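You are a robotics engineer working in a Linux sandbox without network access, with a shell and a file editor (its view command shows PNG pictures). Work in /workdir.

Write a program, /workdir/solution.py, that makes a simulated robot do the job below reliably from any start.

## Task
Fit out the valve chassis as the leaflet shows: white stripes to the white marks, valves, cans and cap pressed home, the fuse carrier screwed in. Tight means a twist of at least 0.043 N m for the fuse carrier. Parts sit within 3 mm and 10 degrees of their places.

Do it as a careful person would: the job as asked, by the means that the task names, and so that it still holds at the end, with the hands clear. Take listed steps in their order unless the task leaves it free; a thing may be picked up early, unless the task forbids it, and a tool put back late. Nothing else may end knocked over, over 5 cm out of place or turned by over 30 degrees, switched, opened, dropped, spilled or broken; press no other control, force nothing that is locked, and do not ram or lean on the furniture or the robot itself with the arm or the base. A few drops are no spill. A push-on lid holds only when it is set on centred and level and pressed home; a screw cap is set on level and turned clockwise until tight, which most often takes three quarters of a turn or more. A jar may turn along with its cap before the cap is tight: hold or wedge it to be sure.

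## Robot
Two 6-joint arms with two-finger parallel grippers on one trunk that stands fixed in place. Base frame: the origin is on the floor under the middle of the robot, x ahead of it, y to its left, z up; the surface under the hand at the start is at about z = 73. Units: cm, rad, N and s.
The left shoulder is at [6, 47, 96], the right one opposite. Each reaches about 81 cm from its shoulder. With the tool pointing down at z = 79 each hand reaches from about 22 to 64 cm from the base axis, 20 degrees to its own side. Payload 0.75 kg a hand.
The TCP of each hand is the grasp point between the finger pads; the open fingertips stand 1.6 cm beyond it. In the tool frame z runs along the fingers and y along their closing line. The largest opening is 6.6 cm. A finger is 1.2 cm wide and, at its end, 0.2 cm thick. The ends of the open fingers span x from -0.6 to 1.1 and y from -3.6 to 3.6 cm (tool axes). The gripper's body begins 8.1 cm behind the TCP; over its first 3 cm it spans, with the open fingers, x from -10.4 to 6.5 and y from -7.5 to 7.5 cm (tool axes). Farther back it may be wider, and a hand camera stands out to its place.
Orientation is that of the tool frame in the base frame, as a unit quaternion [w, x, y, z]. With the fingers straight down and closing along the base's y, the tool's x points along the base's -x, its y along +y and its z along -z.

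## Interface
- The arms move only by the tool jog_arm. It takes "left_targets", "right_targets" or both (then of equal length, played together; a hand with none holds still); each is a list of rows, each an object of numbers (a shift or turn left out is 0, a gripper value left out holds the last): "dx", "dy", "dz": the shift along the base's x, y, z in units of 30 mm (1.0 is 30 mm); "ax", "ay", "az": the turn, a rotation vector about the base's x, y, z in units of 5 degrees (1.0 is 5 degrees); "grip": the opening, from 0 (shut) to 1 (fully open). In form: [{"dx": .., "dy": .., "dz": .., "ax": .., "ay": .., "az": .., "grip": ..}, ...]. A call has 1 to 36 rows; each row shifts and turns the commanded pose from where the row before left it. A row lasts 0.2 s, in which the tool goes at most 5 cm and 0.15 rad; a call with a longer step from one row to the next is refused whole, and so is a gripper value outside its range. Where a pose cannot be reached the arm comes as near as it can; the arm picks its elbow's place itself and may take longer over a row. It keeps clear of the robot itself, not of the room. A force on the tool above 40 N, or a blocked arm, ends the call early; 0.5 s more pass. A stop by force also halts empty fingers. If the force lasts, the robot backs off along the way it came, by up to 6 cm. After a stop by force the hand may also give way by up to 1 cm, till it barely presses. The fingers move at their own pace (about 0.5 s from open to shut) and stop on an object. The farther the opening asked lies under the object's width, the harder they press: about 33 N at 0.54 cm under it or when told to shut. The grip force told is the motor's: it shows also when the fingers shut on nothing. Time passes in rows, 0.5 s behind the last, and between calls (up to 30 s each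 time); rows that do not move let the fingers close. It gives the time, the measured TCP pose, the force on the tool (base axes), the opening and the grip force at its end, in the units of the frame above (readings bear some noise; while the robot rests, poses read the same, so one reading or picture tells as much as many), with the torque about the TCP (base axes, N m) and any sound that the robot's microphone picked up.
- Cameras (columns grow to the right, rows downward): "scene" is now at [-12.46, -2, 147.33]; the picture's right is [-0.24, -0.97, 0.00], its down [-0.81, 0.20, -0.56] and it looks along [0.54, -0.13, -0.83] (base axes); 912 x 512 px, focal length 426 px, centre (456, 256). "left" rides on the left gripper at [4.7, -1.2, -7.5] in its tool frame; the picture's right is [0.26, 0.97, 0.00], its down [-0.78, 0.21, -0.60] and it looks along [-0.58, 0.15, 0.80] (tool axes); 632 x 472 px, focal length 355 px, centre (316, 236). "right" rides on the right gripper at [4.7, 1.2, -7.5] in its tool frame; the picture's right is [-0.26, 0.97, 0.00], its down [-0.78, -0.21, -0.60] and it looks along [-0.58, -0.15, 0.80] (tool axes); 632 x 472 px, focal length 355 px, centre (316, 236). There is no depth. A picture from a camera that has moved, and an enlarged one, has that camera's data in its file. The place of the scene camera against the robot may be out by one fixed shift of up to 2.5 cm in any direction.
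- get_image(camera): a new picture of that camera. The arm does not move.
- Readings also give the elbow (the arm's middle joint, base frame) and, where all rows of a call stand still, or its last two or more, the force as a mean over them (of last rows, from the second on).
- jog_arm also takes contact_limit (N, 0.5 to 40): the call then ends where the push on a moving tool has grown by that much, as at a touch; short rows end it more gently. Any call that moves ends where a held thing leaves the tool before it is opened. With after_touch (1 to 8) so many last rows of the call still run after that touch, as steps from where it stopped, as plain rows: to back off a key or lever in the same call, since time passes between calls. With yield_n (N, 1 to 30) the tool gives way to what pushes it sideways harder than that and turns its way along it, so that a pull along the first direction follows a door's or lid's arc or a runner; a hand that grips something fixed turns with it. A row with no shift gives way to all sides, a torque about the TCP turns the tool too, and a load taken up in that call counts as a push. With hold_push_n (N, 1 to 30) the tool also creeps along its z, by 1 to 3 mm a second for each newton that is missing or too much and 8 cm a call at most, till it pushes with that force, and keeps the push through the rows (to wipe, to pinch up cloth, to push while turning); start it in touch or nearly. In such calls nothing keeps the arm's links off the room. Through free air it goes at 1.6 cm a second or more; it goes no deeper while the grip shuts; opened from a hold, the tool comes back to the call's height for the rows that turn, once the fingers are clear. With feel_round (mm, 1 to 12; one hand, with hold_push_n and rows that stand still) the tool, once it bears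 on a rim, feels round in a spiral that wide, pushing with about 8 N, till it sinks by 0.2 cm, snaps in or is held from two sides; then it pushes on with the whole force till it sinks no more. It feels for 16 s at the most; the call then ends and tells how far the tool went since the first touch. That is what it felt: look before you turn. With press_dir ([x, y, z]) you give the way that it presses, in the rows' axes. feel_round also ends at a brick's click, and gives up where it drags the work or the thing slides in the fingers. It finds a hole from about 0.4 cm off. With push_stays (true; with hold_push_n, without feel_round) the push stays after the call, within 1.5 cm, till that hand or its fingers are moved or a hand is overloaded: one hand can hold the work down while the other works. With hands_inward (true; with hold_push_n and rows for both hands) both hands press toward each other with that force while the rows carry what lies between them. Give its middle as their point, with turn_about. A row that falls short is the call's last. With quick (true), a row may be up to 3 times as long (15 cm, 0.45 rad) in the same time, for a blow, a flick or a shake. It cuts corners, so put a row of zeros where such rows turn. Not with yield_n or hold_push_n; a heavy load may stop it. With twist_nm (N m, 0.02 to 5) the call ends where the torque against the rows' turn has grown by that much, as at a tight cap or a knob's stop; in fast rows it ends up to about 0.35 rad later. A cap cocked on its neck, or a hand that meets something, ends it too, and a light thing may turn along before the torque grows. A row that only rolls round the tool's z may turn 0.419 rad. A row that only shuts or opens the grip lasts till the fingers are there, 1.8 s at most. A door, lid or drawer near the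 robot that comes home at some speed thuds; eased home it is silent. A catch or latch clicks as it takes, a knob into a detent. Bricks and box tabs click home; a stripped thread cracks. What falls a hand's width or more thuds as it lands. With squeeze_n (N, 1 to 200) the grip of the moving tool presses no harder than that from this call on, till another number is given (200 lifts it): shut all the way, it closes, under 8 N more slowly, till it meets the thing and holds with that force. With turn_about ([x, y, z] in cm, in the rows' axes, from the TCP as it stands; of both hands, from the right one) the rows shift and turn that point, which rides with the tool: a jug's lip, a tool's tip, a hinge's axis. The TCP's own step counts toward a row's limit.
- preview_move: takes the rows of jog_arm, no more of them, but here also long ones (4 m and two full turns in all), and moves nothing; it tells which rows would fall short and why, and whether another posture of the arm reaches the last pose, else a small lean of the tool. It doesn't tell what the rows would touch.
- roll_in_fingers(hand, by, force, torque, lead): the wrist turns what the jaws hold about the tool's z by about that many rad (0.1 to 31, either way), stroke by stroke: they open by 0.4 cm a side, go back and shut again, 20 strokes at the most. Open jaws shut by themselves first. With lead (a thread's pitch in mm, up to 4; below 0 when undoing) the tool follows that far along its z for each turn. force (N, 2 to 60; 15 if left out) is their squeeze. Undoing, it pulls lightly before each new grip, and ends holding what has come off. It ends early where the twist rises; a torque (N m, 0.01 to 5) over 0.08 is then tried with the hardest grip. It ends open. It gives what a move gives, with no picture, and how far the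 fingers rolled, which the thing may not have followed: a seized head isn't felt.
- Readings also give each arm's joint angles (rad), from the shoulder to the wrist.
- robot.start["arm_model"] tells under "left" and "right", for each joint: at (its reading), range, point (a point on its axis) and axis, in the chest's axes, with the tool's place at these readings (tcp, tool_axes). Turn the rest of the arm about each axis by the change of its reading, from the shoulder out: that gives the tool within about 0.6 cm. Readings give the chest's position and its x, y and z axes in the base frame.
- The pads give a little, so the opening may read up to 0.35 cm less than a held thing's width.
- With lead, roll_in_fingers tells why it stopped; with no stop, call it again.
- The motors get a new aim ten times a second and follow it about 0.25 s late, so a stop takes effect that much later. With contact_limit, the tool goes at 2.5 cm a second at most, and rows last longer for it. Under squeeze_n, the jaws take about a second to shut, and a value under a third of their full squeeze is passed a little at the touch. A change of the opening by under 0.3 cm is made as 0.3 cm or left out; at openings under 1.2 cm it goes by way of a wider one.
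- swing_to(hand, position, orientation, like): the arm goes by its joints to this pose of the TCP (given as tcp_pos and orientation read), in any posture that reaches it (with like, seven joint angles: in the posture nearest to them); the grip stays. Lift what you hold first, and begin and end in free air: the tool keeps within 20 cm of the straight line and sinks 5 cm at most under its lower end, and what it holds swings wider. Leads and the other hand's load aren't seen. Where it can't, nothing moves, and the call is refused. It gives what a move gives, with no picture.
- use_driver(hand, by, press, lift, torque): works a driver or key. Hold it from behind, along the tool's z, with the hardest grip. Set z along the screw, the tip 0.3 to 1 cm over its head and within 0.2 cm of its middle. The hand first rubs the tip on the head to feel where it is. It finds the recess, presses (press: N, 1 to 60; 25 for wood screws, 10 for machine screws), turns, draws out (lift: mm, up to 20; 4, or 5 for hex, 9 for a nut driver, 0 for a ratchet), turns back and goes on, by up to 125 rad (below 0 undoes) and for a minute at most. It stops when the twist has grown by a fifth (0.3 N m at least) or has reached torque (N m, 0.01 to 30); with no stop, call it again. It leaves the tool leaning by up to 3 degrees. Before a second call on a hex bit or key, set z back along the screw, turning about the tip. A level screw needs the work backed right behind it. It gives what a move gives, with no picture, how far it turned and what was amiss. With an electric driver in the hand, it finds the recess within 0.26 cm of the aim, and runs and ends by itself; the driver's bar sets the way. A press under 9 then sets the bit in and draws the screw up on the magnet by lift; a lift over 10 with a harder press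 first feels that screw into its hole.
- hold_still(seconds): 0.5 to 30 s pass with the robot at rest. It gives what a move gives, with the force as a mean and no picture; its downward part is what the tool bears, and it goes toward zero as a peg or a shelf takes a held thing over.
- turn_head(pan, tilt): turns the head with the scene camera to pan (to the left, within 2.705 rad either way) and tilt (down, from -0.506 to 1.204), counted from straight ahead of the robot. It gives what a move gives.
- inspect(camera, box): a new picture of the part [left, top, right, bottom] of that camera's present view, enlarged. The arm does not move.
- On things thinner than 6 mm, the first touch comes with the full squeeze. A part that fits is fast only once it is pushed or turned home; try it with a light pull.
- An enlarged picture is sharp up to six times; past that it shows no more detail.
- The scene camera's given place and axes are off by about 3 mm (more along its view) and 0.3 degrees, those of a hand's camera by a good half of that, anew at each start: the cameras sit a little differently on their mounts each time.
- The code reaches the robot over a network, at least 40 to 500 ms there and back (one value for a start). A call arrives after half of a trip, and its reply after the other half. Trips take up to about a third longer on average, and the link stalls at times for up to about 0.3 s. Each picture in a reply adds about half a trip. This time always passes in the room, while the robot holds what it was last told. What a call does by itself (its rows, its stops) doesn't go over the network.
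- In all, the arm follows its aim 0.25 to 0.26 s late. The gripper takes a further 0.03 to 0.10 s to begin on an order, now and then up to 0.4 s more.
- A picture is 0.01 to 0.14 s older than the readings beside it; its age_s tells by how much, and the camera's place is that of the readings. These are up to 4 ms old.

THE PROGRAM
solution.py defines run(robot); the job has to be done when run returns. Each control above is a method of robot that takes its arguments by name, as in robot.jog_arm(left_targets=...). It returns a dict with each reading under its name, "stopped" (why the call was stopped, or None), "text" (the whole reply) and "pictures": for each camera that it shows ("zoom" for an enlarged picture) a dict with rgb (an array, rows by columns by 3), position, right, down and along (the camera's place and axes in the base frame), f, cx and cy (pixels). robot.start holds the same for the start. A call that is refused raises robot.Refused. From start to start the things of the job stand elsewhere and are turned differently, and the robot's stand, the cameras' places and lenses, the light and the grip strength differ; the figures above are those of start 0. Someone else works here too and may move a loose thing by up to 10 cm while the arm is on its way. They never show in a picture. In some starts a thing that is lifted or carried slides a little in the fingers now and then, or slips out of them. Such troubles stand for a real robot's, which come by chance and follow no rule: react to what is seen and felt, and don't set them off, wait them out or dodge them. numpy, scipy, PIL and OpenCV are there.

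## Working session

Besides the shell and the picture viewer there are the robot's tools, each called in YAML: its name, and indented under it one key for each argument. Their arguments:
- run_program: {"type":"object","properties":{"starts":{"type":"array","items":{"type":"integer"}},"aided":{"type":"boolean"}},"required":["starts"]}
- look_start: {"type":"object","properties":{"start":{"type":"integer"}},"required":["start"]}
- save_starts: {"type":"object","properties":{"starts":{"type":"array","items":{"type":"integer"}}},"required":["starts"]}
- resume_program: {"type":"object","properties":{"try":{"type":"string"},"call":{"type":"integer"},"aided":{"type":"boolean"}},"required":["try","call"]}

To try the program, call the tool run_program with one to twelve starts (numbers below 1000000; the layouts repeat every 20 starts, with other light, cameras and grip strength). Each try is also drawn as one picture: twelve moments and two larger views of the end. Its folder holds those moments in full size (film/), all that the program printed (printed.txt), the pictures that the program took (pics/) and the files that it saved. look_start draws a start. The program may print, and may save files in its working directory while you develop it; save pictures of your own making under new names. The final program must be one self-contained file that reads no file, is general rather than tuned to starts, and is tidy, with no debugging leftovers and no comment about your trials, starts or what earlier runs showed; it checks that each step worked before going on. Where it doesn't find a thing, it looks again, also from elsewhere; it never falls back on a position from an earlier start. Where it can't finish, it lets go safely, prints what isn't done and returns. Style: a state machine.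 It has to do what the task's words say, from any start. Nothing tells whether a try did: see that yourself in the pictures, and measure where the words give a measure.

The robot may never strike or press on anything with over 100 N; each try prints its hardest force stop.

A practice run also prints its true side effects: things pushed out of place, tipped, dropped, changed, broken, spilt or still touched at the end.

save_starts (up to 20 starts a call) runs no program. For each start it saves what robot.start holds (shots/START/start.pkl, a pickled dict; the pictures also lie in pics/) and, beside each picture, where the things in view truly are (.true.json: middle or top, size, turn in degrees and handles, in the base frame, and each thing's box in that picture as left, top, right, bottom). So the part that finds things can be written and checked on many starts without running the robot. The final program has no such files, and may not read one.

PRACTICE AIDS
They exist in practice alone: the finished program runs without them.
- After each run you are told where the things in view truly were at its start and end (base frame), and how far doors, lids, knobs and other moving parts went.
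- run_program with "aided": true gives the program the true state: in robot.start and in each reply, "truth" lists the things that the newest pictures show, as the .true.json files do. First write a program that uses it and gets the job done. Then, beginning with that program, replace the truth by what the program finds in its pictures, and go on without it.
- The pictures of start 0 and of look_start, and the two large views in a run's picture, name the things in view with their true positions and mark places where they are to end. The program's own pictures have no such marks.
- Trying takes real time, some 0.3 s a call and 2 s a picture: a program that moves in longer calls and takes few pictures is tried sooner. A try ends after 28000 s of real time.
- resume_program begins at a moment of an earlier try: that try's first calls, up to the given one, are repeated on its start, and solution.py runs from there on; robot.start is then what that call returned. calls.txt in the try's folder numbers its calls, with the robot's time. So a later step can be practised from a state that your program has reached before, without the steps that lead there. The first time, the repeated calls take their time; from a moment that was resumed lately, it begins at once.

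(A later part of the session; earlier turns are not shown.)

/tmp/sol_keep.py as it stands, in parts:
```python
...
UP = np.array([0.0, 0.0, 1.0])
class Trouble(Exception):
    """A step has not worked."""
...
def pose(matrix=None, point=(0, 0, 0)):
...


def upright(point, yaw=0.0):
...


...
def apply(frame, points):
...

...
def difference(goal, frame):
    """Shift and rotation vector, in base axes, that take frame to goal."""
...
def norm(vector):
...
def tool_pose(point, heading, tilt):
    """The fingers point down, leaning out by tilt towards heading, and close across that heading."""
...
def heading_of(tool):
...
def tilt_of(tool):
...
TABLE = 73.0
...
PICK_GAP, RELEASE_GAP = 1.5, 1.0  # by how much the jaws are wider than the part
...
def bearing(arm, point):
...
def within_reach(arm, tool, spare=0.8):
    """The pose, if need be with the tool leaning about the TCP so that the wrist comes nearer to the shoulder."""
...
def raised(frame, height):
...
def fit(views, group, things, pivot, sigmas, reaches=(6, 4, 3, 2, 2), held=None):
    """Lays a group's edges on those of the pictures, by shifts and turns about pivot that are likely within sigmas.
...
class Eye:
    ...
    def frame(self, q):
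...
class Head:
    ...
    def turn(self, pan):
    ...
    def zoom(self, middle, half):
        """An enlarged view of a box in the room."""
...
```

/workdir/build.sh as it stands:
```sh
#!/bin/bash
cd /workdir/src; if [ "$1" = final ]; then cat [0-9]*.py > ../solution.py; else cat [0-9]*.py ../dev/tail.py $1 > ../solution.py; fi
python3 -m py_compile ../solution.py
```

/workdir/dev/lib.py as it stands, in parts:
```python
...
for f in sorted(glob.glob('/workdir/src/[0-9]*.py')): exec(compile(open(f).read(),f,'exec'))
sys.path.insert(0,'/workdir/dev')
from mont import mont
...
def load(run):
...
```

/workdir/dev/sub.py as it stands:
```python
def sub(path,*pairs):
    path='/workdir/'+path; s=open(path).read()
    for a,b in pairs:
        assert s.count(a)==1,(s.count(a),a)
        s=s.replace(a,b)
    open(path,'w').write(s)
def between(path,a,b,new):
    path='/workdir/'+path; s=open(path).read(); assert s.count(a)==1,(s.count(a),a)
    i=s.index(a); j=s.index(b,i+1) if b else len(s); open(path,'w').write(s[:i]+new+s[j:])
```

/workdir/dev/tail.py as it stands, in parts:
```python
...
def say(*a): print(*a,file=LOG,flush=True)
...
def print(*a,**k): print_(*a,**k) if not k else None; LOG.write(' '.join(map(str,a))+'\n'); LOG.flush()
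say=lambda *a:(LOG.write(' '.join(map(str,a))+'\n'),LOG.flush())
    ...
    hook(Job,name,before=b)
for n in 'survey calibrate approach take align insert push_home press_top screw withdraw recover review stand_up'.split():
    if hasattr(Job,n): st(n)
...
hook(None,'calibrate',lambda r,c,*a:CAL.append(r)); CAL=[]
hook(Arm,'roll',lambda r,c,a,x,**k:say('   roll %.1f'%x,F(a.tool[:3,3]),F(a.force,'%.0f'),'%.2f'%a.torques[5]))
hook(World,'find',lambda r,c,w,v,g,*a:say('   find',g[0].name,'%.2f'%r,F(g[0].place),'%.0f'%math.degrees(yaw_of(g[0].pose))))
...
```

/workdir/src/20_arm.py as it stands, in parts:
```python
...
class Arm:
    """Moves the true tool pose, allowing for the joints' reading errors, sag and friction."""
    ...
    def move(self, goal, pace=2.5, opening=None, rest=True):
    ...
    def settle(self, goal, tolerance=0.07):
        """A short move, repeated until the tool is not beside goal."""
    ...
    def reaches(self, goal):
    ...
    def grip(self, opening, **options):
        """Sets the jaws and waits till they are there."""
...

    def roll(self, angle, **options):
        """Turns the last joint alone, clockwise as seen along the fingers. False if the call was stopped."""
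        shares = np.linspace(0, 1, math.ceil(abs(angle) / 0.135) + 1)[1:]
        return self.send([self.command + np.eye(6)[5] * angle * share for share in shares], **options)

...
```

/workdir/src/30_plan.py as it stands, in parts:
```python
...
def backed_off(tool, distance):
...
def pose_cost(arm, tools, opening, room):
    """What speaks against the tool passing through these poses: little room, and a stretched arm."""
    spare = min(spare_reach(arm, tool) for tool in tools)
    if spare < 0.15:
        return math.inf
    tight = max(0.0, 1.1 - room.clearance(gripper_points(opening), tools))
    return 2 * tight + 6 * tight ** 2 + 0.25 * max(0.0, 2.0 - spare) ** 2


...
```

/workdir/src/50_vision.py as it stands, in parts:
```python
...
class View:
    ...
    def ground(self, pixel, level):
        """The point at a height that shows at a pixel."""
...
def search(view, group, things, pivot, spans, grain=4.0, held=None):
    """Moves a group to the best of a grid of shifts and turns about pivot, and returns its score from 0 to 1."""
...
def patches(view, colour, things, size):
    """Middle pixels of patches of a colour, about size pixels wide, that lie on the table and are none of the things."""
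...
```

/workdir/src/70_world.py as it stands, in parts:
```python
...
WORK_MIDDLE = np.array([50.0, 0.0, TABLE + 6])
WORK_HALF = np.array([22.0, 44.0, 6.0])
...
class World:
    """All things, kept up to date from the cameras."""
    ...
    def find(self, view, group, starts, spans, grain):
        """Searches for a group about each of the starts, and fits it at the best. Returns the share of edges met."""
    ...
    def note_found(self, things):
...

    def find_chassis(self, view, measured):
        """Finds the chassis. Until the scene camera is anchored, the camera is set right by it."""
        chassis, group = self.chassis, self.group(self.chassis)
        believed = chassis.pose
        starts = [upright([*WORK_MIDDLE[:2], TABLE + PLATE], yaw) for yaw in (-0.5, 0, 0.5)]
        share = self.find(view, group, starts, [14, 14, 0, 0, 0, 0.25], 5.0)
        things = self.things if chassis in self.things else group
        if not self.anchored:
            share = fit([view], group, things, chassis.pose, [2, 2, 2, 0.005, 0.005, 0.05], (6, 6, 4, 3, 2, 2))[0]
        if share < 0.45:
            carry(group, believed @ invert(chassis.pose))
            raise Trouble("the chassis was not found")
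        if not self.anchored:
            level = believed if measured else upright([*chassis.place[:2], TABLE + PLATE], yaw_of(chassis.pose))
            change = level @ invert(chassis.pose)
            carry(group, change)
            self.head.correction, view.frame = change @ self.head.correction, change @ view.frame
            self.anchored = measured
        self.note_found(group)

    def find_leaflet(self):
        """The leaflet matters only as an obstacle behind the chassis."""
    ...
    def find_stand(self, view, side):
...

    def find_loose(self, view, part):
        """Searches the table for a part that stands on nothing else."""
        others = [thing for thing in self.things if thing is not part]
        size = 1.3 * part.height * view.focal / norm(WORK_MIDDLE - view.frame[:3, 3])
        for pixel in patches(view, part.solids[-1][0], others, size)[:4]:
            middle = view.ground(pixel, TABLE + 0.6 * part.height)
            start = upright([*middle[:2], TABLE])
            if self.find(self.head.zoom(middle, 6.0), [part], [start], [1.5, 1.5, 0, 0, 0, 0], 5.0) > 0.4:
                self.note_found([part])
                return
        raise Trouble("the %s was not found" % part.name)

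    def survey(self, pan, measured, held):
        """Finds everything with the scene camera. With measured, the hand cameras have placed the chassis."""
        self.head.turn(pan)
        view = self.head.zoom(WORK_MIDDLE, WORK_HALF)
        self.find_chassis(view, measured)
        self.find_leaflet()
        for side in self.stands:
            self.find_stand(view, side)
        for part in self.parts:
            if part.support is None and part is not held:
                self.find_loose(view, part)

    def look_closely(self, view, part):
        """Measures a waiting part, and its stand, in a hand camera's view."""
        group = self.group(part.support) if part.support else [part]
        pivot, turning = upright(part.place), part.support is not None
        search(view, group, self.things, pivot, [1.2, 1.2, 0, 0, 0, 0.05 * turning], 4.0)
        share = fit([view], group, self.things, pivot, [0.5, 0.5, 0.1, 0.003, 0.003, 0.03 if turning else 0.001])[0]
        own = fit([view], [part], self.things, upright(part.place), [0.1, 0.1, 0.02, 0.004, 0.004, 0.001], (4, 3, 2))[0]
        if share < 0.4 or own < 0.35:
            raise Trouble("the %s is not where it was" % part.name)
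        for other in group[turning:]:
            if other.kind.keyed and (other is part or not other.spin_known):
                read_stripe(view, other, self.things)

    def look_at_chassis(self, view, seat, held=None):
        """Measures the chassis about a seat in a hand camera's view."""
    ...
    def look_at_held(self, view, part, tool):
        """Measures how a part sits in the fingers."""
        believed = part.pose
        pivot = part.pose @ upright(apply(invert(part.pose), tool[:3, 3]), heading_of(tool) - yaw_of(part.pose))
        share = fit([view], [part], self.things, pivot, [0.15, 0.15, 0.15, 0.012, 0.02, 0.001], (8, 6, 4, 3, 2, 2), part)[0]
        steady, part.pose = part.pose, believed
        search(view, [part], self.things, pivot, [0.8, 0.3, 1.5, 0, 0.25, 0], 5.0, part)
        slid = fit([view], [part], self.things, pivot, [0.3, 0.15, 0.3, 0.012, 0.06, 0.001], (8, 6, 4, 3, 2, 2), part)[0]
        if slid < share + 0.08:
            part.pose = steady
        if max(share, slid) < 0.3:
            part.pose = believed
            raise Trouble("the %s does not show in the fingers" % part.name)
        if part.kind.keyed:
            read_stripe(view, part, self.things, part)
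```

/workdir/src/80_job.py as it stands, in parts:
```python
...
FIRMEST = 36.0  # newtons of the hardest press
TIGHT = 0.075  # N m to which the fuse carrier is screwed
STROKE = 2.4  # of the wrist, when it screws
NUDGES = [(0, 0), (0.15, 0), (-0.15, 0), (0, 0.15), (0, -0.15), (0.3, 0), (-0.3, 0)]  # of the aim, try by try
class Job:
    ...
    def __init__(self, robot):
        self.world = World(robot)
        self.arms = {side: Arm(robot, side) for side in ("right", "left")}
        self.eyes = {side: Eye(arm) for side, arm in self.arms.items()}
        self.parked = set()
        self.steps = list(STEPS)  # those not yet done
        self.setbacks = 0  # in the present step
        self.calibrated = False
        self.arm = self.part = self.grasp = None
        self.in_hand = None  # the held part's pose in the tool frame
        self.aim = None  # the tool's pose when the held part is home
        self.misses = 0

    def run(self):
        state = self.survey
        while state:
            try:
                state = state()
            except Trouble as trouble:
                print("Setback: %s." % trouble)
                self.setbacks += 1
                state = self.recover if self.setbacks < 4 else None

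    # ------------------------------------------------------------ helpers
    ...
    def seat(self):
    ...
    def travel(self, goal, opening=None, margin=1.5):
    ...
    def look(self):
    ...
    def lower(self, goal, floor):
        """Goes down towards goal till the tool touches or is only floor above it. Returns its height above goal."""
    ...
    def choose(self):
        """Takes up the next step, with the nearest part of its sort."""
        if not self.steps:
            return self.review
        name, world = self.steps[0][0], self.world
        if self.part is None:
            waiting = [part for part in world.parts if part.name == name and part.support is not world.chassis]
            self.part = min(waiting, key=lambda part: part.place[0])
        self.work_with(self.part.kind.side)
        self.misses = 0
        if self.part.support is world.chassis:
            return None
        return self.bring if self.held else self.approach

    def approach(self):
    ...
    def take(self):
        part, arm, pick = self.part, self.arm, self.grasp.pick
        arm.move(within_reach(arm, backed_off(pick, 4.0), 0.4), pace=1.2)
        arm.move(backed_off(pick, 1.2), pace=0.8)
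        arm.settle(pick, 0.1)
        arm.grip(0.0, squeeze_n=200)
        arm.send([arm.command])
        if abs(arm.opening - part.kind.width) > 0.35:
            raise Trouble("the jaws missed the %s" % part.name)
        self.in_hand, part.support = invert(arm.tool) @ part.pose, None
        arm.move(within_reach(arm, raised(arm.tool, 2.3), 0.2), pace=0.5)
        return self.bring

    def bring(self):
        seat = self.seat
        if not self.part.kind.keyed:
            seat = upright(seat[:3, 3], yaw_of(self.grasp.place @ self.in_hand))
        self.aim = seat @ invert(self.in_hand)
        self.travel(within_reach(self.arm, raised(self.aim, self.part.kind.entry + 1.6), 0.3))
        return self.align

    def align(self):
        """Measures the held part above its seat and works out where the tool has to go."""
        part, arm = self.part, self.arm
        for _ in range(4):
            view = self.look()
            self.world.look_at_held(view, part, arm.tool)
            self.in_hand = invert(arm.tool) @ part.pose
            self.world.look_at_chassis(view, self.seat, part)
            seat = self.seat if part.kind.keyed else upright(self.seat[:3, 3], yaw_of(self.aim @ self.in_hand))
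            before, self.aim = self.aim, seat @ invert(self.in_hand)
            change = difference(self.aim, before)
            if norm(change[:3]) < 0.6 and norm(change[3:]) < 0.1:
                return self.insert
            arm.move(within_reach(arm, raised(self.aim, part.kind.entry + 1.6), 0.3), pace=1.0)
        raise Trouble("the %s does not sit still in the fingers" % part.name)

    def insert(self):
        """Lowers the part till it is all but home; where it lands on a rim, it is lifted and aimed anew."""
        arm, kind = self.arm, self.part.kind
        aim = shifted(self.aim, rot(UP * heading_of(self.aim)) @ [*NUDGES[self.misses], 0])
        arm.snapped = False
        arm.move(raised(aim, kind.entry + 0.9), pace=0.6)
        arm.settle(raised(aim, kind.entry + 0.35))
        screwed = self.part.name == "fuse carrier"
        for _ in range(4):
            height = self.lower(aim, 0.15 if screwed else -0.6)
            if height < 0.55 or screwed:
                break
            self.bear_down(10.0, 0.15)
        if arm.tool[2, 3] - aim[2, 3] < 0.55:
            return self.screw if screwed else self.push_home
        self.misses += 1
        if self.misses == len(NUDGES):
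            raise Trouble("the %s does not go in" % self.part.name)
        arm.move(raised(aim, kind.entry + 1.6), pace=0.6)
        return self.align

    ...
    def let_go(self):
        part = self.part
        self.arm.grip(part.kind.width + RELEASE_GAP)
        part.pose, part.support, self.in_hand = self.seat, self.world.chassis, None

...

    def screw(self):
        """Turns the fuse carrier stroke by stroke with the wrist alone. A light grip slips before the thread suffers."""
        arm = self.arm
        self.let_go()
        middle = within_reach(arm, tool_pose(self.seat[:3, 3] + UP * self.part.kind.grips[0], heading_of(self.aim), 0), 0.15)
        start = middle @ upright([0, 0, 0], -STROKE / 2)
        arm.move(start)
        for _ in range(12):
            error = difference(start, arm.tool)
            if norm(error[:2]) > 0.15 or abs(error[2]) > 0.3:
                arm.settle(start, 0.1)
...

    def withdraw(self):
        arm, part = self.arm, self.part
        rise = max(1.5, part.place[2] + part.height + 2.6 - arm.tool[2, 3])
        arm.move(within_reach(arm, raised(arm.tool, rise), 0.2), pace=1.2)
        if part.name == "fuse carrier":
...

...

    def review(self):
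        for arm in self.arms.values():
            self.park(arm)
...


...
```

```bash
cd /workdir && python3 - <<'EOF'
import sys; sys.path.insert(0,'/workdir/dev')
from sub import *
between('src/70_world.py','    def find_loose','    def look_closely','''    def find_loose(self, view, part):
        """Searches the table for a part that stands on nothing else. True if it is there."""
        self.forget(part)
        size = 1.3 * part.height * view.focal / norm(WORK_MIDDLE - view.frame[:3, 3])
        for pixel in patches(view, part.solids[-1][0], self.things, size):
            start = upright([*view.ground(pixel, TABLE + 0.6 * part.height)[:2], TABLE])
            if self.find(view, [part], [start], [1.5, 1.5, 0, 0, 0, 0], 3.0) > 0.35:
                self.note_found([part])
                return True
        return False

    def shows_at(self, part, frame):
        """The share of a part's edges that the scene camera finds about a pose. The part is left at that pose."""
        part.pose = frame
        view = self.head.zoom(apply(frame, UP * part.height / 2), 8.0)
        things = [thing for thing in self.things if thing is not part] + [part]
        search(view, [part], things, frame, [0.3, 0.3, 1.0, 0, 0, 0], 5.0)
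        share = fit([view], [part], things, frame, [0.2, 0.2, 0.3, 0.02, 0.02, 0.001], (6, 4, 3, 3))[0]
        part.pose = frame
        return share

    def survey(self, pan, measured, held):
        """Finds everything with the scene camera. With measured, the hand cameras have placed the chassis."""
        self.head.turn(pan)
        view = self.head.zoom(WORK_MIDDLE, WORK_HALF)
        self.find_chassis(view, measured)
        self.find_leaflet()
        for side in self.stands:
            self.find_stand(view, side)
        for part in self.parts:
            if part.support is None and part is not held:
                self.find_loose(view, part)

''')
sub('src/70_world.py',('''    def find_chassis(''','''    def forget(self, part):
        self.things = [thing for thing in self.things if thing is not part]

    def find_chassis('''),
('''        search(view, [part], self.things, pivot, [0.8, 0.3, 1.5, 0, 0.25, 0], 5.0, part)
        slid = fit([view], [part], self.things, pivot, [0.3, 0.15, 0.3, 0.012, 0.06, 0.001], (8, 6, 4, 3, 2, 2), part)[0]
        if slid < share + 0.08:
''','''        tall = part.height > 5  # only then does the picture tell how it leans
        search(view, [part], self.things, pivot, [0.8 * tall, 0.3, 0.6 + 0.9 * tall, 0, 0.25 * tall, 0], 5.0, part)
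        sigmas = [0.3, 0.15, 0.3, 0.012, 0.06, 0.001] if tall else [0.1, 0.15, 0.3, 0.005, 0.005, 0.001]
        slid = fit([view], [part], self.things, pivot, sigmas, (8, 6, 4, 3, 2, 2), part)[0]
        if slid < share + (0.12 if tall else 0.25):
'''))
sub('src/20_arm.py',('''    def roll(self, angle, **options):''','''    def roll(self, angle, still=0, **options):'''),
('''        shares = np.linspace(0, 1, math.ceil(abs(angle) / 0.135) + 1)[1:]
''','''        shares = [*np.linspace(0, 1, math.ceil(abs(angle) / 0.135) + 1)[1:]] + [1.0] * still
'''))
sub('src/80_job.py',
('''TIGHT = 0.075  # N m to which the fuse carrier is screwed
''','''SNUG = 0.075  # N m of twist that end a stroke of screwing
TIGHT = 0.10  # N m at the wrist, its friction included, when the fuse carrier is tight
'''),
('''        self.world = World(robot)
''','''        self.failures = Trouble, robot.Refused
        self.world = World(robot)
'''),
('''            except Trouble as trouble:
                print("Setback: %s." % trouble)
                self.setbacks += 1
                state = self.recover if self.setbacks < 4 else None
''','''            except self.failures as trouble:
                print("Setback: %s." % trouble)
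                self.setbacks += 1
                state = self.recover if self.setbacks < 5 else self.give_up
'''),
('''        if self.part.support is world.chassis:
            return None
        return self.bring if self.held else self.approach
''','''        if self.part not in world.things:
            raise Trouble("the %s was not found" % name)
        if self.part.support is world.chassis:
            return self.revisit
        return self.bring if self.held else self.approach
'''),
('''        screwed = self.part.name == "fuse carrier"
        for _ in range(4):
            height = self.lower(aim, 0.15 if screwed else -0.6)
''','''        screwed = self.part.name == "fuse carrier"
        for _ in range(4):
            height = self.lower(aim, -0.4 if screwed else -0.6)
'''),
('''            return self.screw if screwed else self.push_home
''','''            return self.start_thread if screwed else self.push_home
'''),
('''        part = self.part
        self.arm.grip(part.kind.width + RELEASE_GAP)
        part.pose''','''        """Opens the jaws; step by step on a part that is not yet fast, which a sudden release would flick away."""
        part = self.part
        for gap in [RELEASE_GAP] if self.arm.snapped else [-0.05, 0.3, 0.65, RELEASE_GAP]:
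            self.arm.grip(part.kind.width + gap)
        part.pose'''),
('''    def review(self):
''','''    def give_up(self):
        print("Not done: %s." % ", ".join(name for name, _ in self.steps))
        return None

    def review(self):
'''),
)
between('src/80_job.py','    def screw(self):','    def withdraw','''    def start_thread(self):
        self.arm.move(self.arm.tool)
        self.let_go()
        return self.screw

    def screw(self):
        """Turns the fuse carrier stroke by stroke with the wrist alone. A light grip slips before the thread suffers."""
        arm, kind = self.arm, self.part.kind
        middle = tool_pose(self.seat[:3, 3] + UP * kind.grips[0], heading_of(self.aim), 0)
        start = within_reach(arm, middle, 1.4) @ upright([0, 0, 0], -STROKE / 2)
        arm.move(start)
        for _ in range(12):
            error = difference(start, arm.tool)
            if norm(error[:2]) > 0.15 or abs(error[2]) > 0.3:
                arm.settle(start, 0.1)
            wrist = arm.command[5]
            arm.grip(0.0, squeeze_n=10)
            if abs(arm.opening - kind.width) > 0.35:
                raise Trouble("the jaws missed the fuse carrier")
            tight = not arm.roll(STROKE, twist_nm=SNUG) and self.tighten()
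            arm.grip(kind.width + RELEASE_GAP, squeeze_n=200)
            if tight:
                return self.withdraw
            arm.roll(wrist - arm.command[5])
        raise Trouble("the fuse carrier did not come tight")

    def tighten(self):
        """Twists on in small steps. True once the wrist steadily bears the full twist."""
        twists = []
        for _ in range(14):
            self.arm.roll(0.04, still=2, squeeze_n=14)
            twists.append(-self.arm.torques[5])
            if len(twists) > 6 and np.median(twists[-5:]) > TIGHT:
                return True
        return False

    def revisit(self):
        """Comes back to a part that stands on its seat but is not yet fast."""
        arm, part = self.arm, self.part
        self.aim = tool_pose(part.place + UP * part.kind.grips[0], heading_of(self.aim), tilt_of(self.aim))
        above = raised(self.aim, max(3.0, part.height - part.kind.grips[0] + 3))
        self.travel(within_reach(arm, above), part.kind.width + RELEASE_GAP)
        self.world.look_at_chassis(self.look(), self.seat)
        arm.snapped = False
        return self.screw if part.name == "fuse carrier" else self.press_top

''')
sub('dev/tail.py',("'survey calibrate approach take align insert push_home press_top screw withdraw recover review stand_up'","'survey calibrate approach take align insert push_home press_top screw withdraw recover review stand_up revisit give_up'"),
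("say('   roll %.1f'%x,","say('   roll %.2f'%x,"))
EOF
grep -n "def screw" -B8 -A3 src/80_job.py | head -30; ./build.sh && cat > dev/r1.py <<'EOF'
exec(open('/workdir/dev/lib.py').read())
class R: start=pickle.load(open('/workdir/shots/0/start.pkl','rb'))
arm=Arm(R,'right'); rng=np.random.default_rng(0)
for spare in (0.15,0.8,1.4,1.8):
    bad=0; T=[]
    for i in range(200):
        arm.offset=rng.normal(0,1,6)*np.radians([.8,.4,.4,2,2,3]); p=np.array([52.1,-9.6,80.34])+rng.normal(0,1,3)*[.5,.5,.05]
        t=within_reach(arm,tool_pose(p,bearing(arm,p),0),spare); T.append(math.degrees(tilt_of(t)))
        bad+=not all(arm.reaches(raised(t,h)@upright([0,0,0],-1.2)) for h in (0,.3))
    print(spare,bad,np.percentile(T,[50,90,100]))
EOF
python3 dev/r1.py
```

```text
252-                return self.withdraw
253-        raise Trouble("the %s did not snap home" % part.name)
254-
255-    def start_thread(self):
256-        self.arm.move(self.arm.tool)
257-        self.let_go()
258-        return self.screw
259-
260:    def screw(self):
261-        """Turns the fuse carrier stroke by stroke with the wrist alone. A light grip slips before the thread suffers."""
262-        arm, kind = self.arm, self.part.kind
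263-        middle = tool_pose(self.seat[:3, 3] + UP * kind.grips[0], heading_of(self.aim), 0)
0.15 23 [0.   0.   1.15]
0.8 0 [0.   1.15 3.44]
1.4 0 [1.15 3.44 5.73]
1.8 0 [2.29 4.58 5.73]
```

```bash
cd /workdir && python3 - <<'EOF'
import sys; sys.path.insert(0,'/workdir/dev')
from sub import *
sub('src/80_job.py',('within_reach(arm, middle, 1.4)','within_reach(arm, middle)'),
('raised(self.aim, self.part.kind.entry + 1.6), 0.3)','raised(self.aim, self.part.kind.entry + 1.6))'),
('raised(self.aim, part.kind.entry + 1.6), 0.3)','raised(self.aim, part.kind.entry + 1.6))'),
('backed_off(pick, 4.0), 0.4)','backed_off(pick, 4.0))'),('raised(arm.tool, 2.3), 0.2)','raised(arm.tool, 2.3))'),('raised(arm.tool, rise), 0.2)','raised(arm.tool, rise))'))
sub('src/30_plan.py',('if spare < 0.15:','if spare < 0.6:'))
EOF
cat dev/p1.py; time python3 dev/p1.py $(seq 0 19)
```

```text
from lib import *
class R: pass
NAMES={'white top cap':'white cap','screening can':'can','plug-in capacitor':'capacitor'}
def world_of(n):
    r=R(); r.start=pickle.load(open(f'/workdir/shots/{n}/start.pkl','rb')); T={t['name']:t for t in json.load(open(f'/workdir/shots/{n}/pics/000_scene.true.json'))['things']}
    j=Job(r); w=j.world; w.chassis.pose=upright([52.3,-3,76.42]); w.leaflet.pose=pose(rot([0,.49,0]),[64,-7,73])
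    LS={4:(50,20,-90),16:(55.4,18.4,-93),19:(59,19,-90)}
    for side,nm in (('left','valve stand'),('right','small valve stand')):
        x,y,a=(*T[nm]['centre'][:2],T[nm]['yaw']) if nm in T else LS[n]
        carry(w.group(w.stands[side]),upright([x,y,73],D(a+90)))
    for p,s in zip(w.parts,[25,-40,10,45,-15,-30,0,35,0,0,0,0]): p.pose=p.pose@upright([0,0,0],D(s)); p.spin_known=True
    w.parts[-1].pose=upright([*T['white top cap']['centre'][:2],73]); w.things=[w.chassis,w.leaflet,*w.stands.values(),*w.parts]
    return j
def deg(t): return 'h%4.0f'%(math.degrees(heading_of(t)))
if __name__=='__main__':
  for n in map(int,sys.argv[2:]):
    j=world_of(n); w=j.world; t0=time.time(); out=[]
    for name,at in STEPS:
        part=min([p for p in w.parts if p.name==name and p.support is not w.chassis],key=lambda p:p.place[0]); arm=j.arms[part.kind.side]; seat=w.chassis.pose@upright([*at,part.kind.seat]); oth=[t for t in w.things if t is not part]
        try: g=plan_grasp(arm,part,seat,w.things)
        except Trouble as e: print(n,e); continue
        c1=Obstacles(oth,part.pose).clearance(gripper_points(part.kind.width+PICK_GAP),[g.pick]); c2=Obstacles(oth,seat).clearance(gripper_points(part.kind.width+RELEASE_GAP),[g.place])
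        if g.cost>float(sys.argv[1]): print(n,'%-13s %.2f grip %.1f t%2.0f'%(name,g.cost,g.pick[2,3]-part.place[2],np.degrees(math.acos(-g.pick[2,2]))),deg(g.pick),deg(g.place),'clear %.2f %.2f reach %.1f %.1f'%(c1,c2,spare_reach(arm,g.pick),spare_reach(arm,g.place)))
        part.pose,part.support=seat,w.chassis
    print(n,'%.0fs'%(time.time()-t0))Traceback (most recent call last):
  File "/workdir/dev/p1.py", line 17, in <module>
    j=world_of(n); w=j.world; t0=time.time(); out=[]
  File "/workdir/dev/p1.py", line 6, in world_of
    j=Job(r); w=j.world; w.chassis.pose=upright([52.3,-3,76.42]); w.leaflet.pose=pose(rot([0,.49,0]),[64,-7,73])
  File "/workdir/src/80_job.py", line 18, in __init__
    self.failures = Trouble, robot.Refused
                             ^^^^^^^^^^^^^
AttributeError: 'R' object has no attribute 'Refused'

real	0m0.355s
user	0m0.480s
sys	0m0.030s
```

```bash
cd /workdir && sed -i 's/^class R: pass/class R: Refused=KeyError/' dev/p1.py && time python3 dev/p1.py 2.5 $(seq 0 19) | grep -v "s$"; ./build.sh
```

```text
1 fuse carrier  2.60 grip 3.3 t 0 h  94 h  39 clear 0.69 1.25 reach 8.2 1.1
4 white cap     9.74 grip 2.2 t20 h -34 h -39 clear 0.00 3.44 reach 25.1 1.8
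6 capacitor     3.00 grip 6.6 t25 h  81 h  31 clear 0.62 3.37 reach 2.0 3.4
9 capacitor     5.77 grip 6.6 t25 h  89 h  23 clear 0.34 3.38 reach 1.7 3.2
11 fuse carrier  3.02 grip 3.3 t 0 h  97 h  39 clear 0.63 1.25 reach 9.2 1.1
14 fuse carrier  2.93 grip 3.3 t 4 h 106 h  39 clear 0.70 1.32 reach 9.2 2.5
15 fuse carrier  2.75 grip 3.3 t 0 h  73 h  39 clear 0.64 1.25 reach 6.6 1.1
17 fuse carrier  2.78 grip 3.3 t 0 h 101 h  39 clear 0.68 1.25 reach 3.0 1.1
17 capacitor     10.31 grip 6.6 t25 h  73 h  23 clear 0.00 3.38 reach 1.2 3.1
18 capacitor     10.23 grip 6.6 t25 h  65 h  23 clear 0.00 3.38 reach 1.1 3.1
18 can           4.11 grip 7.4 t25 h  18 h  44 clear 0.48 1.89 reach 4.8 9.5
19 fuse carrier  2.76 grip 3.3 t 0 h  64 h  39 clear 0.63 1.25 reach 10.2 1.1
real	1m46.571s
user	1m45.833s
sys	0m0.741s
```

```bash
cd /workdir && sed -i 's/if spare < 0.6:/if spare < 0.15:/' src/30_plan.py && python3 dev/p1.py 2.5 9 17 18 | grep -v "s$"; sed -i 's/if spare < 0.15:/if spare < 0.6:/' src/30_plan.py; grep -h -A4 "^approach capacitor" runs/01[89]_start{37,49,58}/log.txt | cut -c1-150; grep -h "find leaflet\|find right" runs/01[89]_start{37,58}/log.txt
```

```text
9 capacitor     5.77 grip 6.6 t25 h  89 h  23 clear 0.34 3.38 reach 1.7 3.2
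17 fuse carrier  2.78 grip 3.3 t 0 h 101 h  39 clear 0.68 1.25 reach 3.0 1.1
17 capacitor     10.31 grip 6.6 t25 h  73 h  23 clear 0.00 3.38 reach 1.2 3.1
18 capacitor     10.23 grip 6.6 t25 h  65 h  23 clear 0.00 3.38 reach 1.1 3.1
18 can           4.11 grip 7.4 t25 h  18 h  44 clear 0.48 1.89 reach 4.8 9.5
approach capacitor #93 t=217 [50.83 -10.54 82.91] F [4 3 -1] op 3.08
   plan 3.32 grip 6.6 h81 t25 h31 t25
   close  [0.89, 0.86] moved [0.04 -0.09 0.14] [-0.0 -0.0 -0.3] est-true [-0.29 -0.26 -0.03] yaw -1 tilt 0.1/0
take capacitor #95 t=221 [65.02 -29.73 87.67] F [-3 0 -1] op 4.28
   settle 4 [0.13 -0.01 0.16] [3 1 -1]
--
approach capacitor #88 t=198 [51.83 -10.05 82.33] F [4 2 -1] op 3.01
   plan 1.19 grip 5.8 h4 t35 h40 t35
   close  [0.77, 0.87] moved [0.02 0.04 0.07] [0.0 0.0 -0.2] est-true [-0.03 -0.05 0.07] yaw -35 tilt 0.3/0
   plan 4.18 grip 6.6 h94 t25 h40 t25
   close  [0.92, 0.93] moved [-0.03 -0.00 0.08] [-0.2 0.2 33.8] est-true [-0.05 -0.04 0.15] yaw -1 tilt 0.3/0
--
approach capacitor #117 t=295 [52.24 -9.81 83.27] F [-3 -2 0] op 3.07
   plan 5.23 grip 6.6 h66 t25 h23 t25
   close  [0.86, 0.9] moved [-0.08 -0.06 0.12] [-0.1 0.0 -1.6] est-true [-0.07 -0.17 0.13] yaw -1 tilt 0.1/0
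take capacitor #119 t=299 [64.60 -24.32 87.72] F [4 1 0] op 4.26
   settle 2 [-0.04 -0.03 -0.11] [5 2 -1]
   find leaflet 0.68 [76.45 -5.59 73.00] -1
   find right stand 0.86 [62.98 -29.52 73.00] 15
   find leaflet 0.66 [73.97 -6.93 72.86] -2
   find right stand 0.86 [60.04 -30.64 73.00] 14
   find leaflet 0.97 [75.87 -5.58 73.00] -1
   find right stand 0.85 [62.41 -29.30 73.00] 15
   find leaflet 1.00 [73.85 -6.88 72.96] -1
   find right stand 0.85 [60.05 -30.40 73.00] 14
   find leaflet 0.61 [73.32 -6.78 73.00] 1
   find right stand 0.87 [59.45 -26.05 73.00] 7
   find leaflet 0.59 [73.62 -5.62 72.92] -0
   find right stand 0.87 [59.67 -25.06 73.00] 7
```

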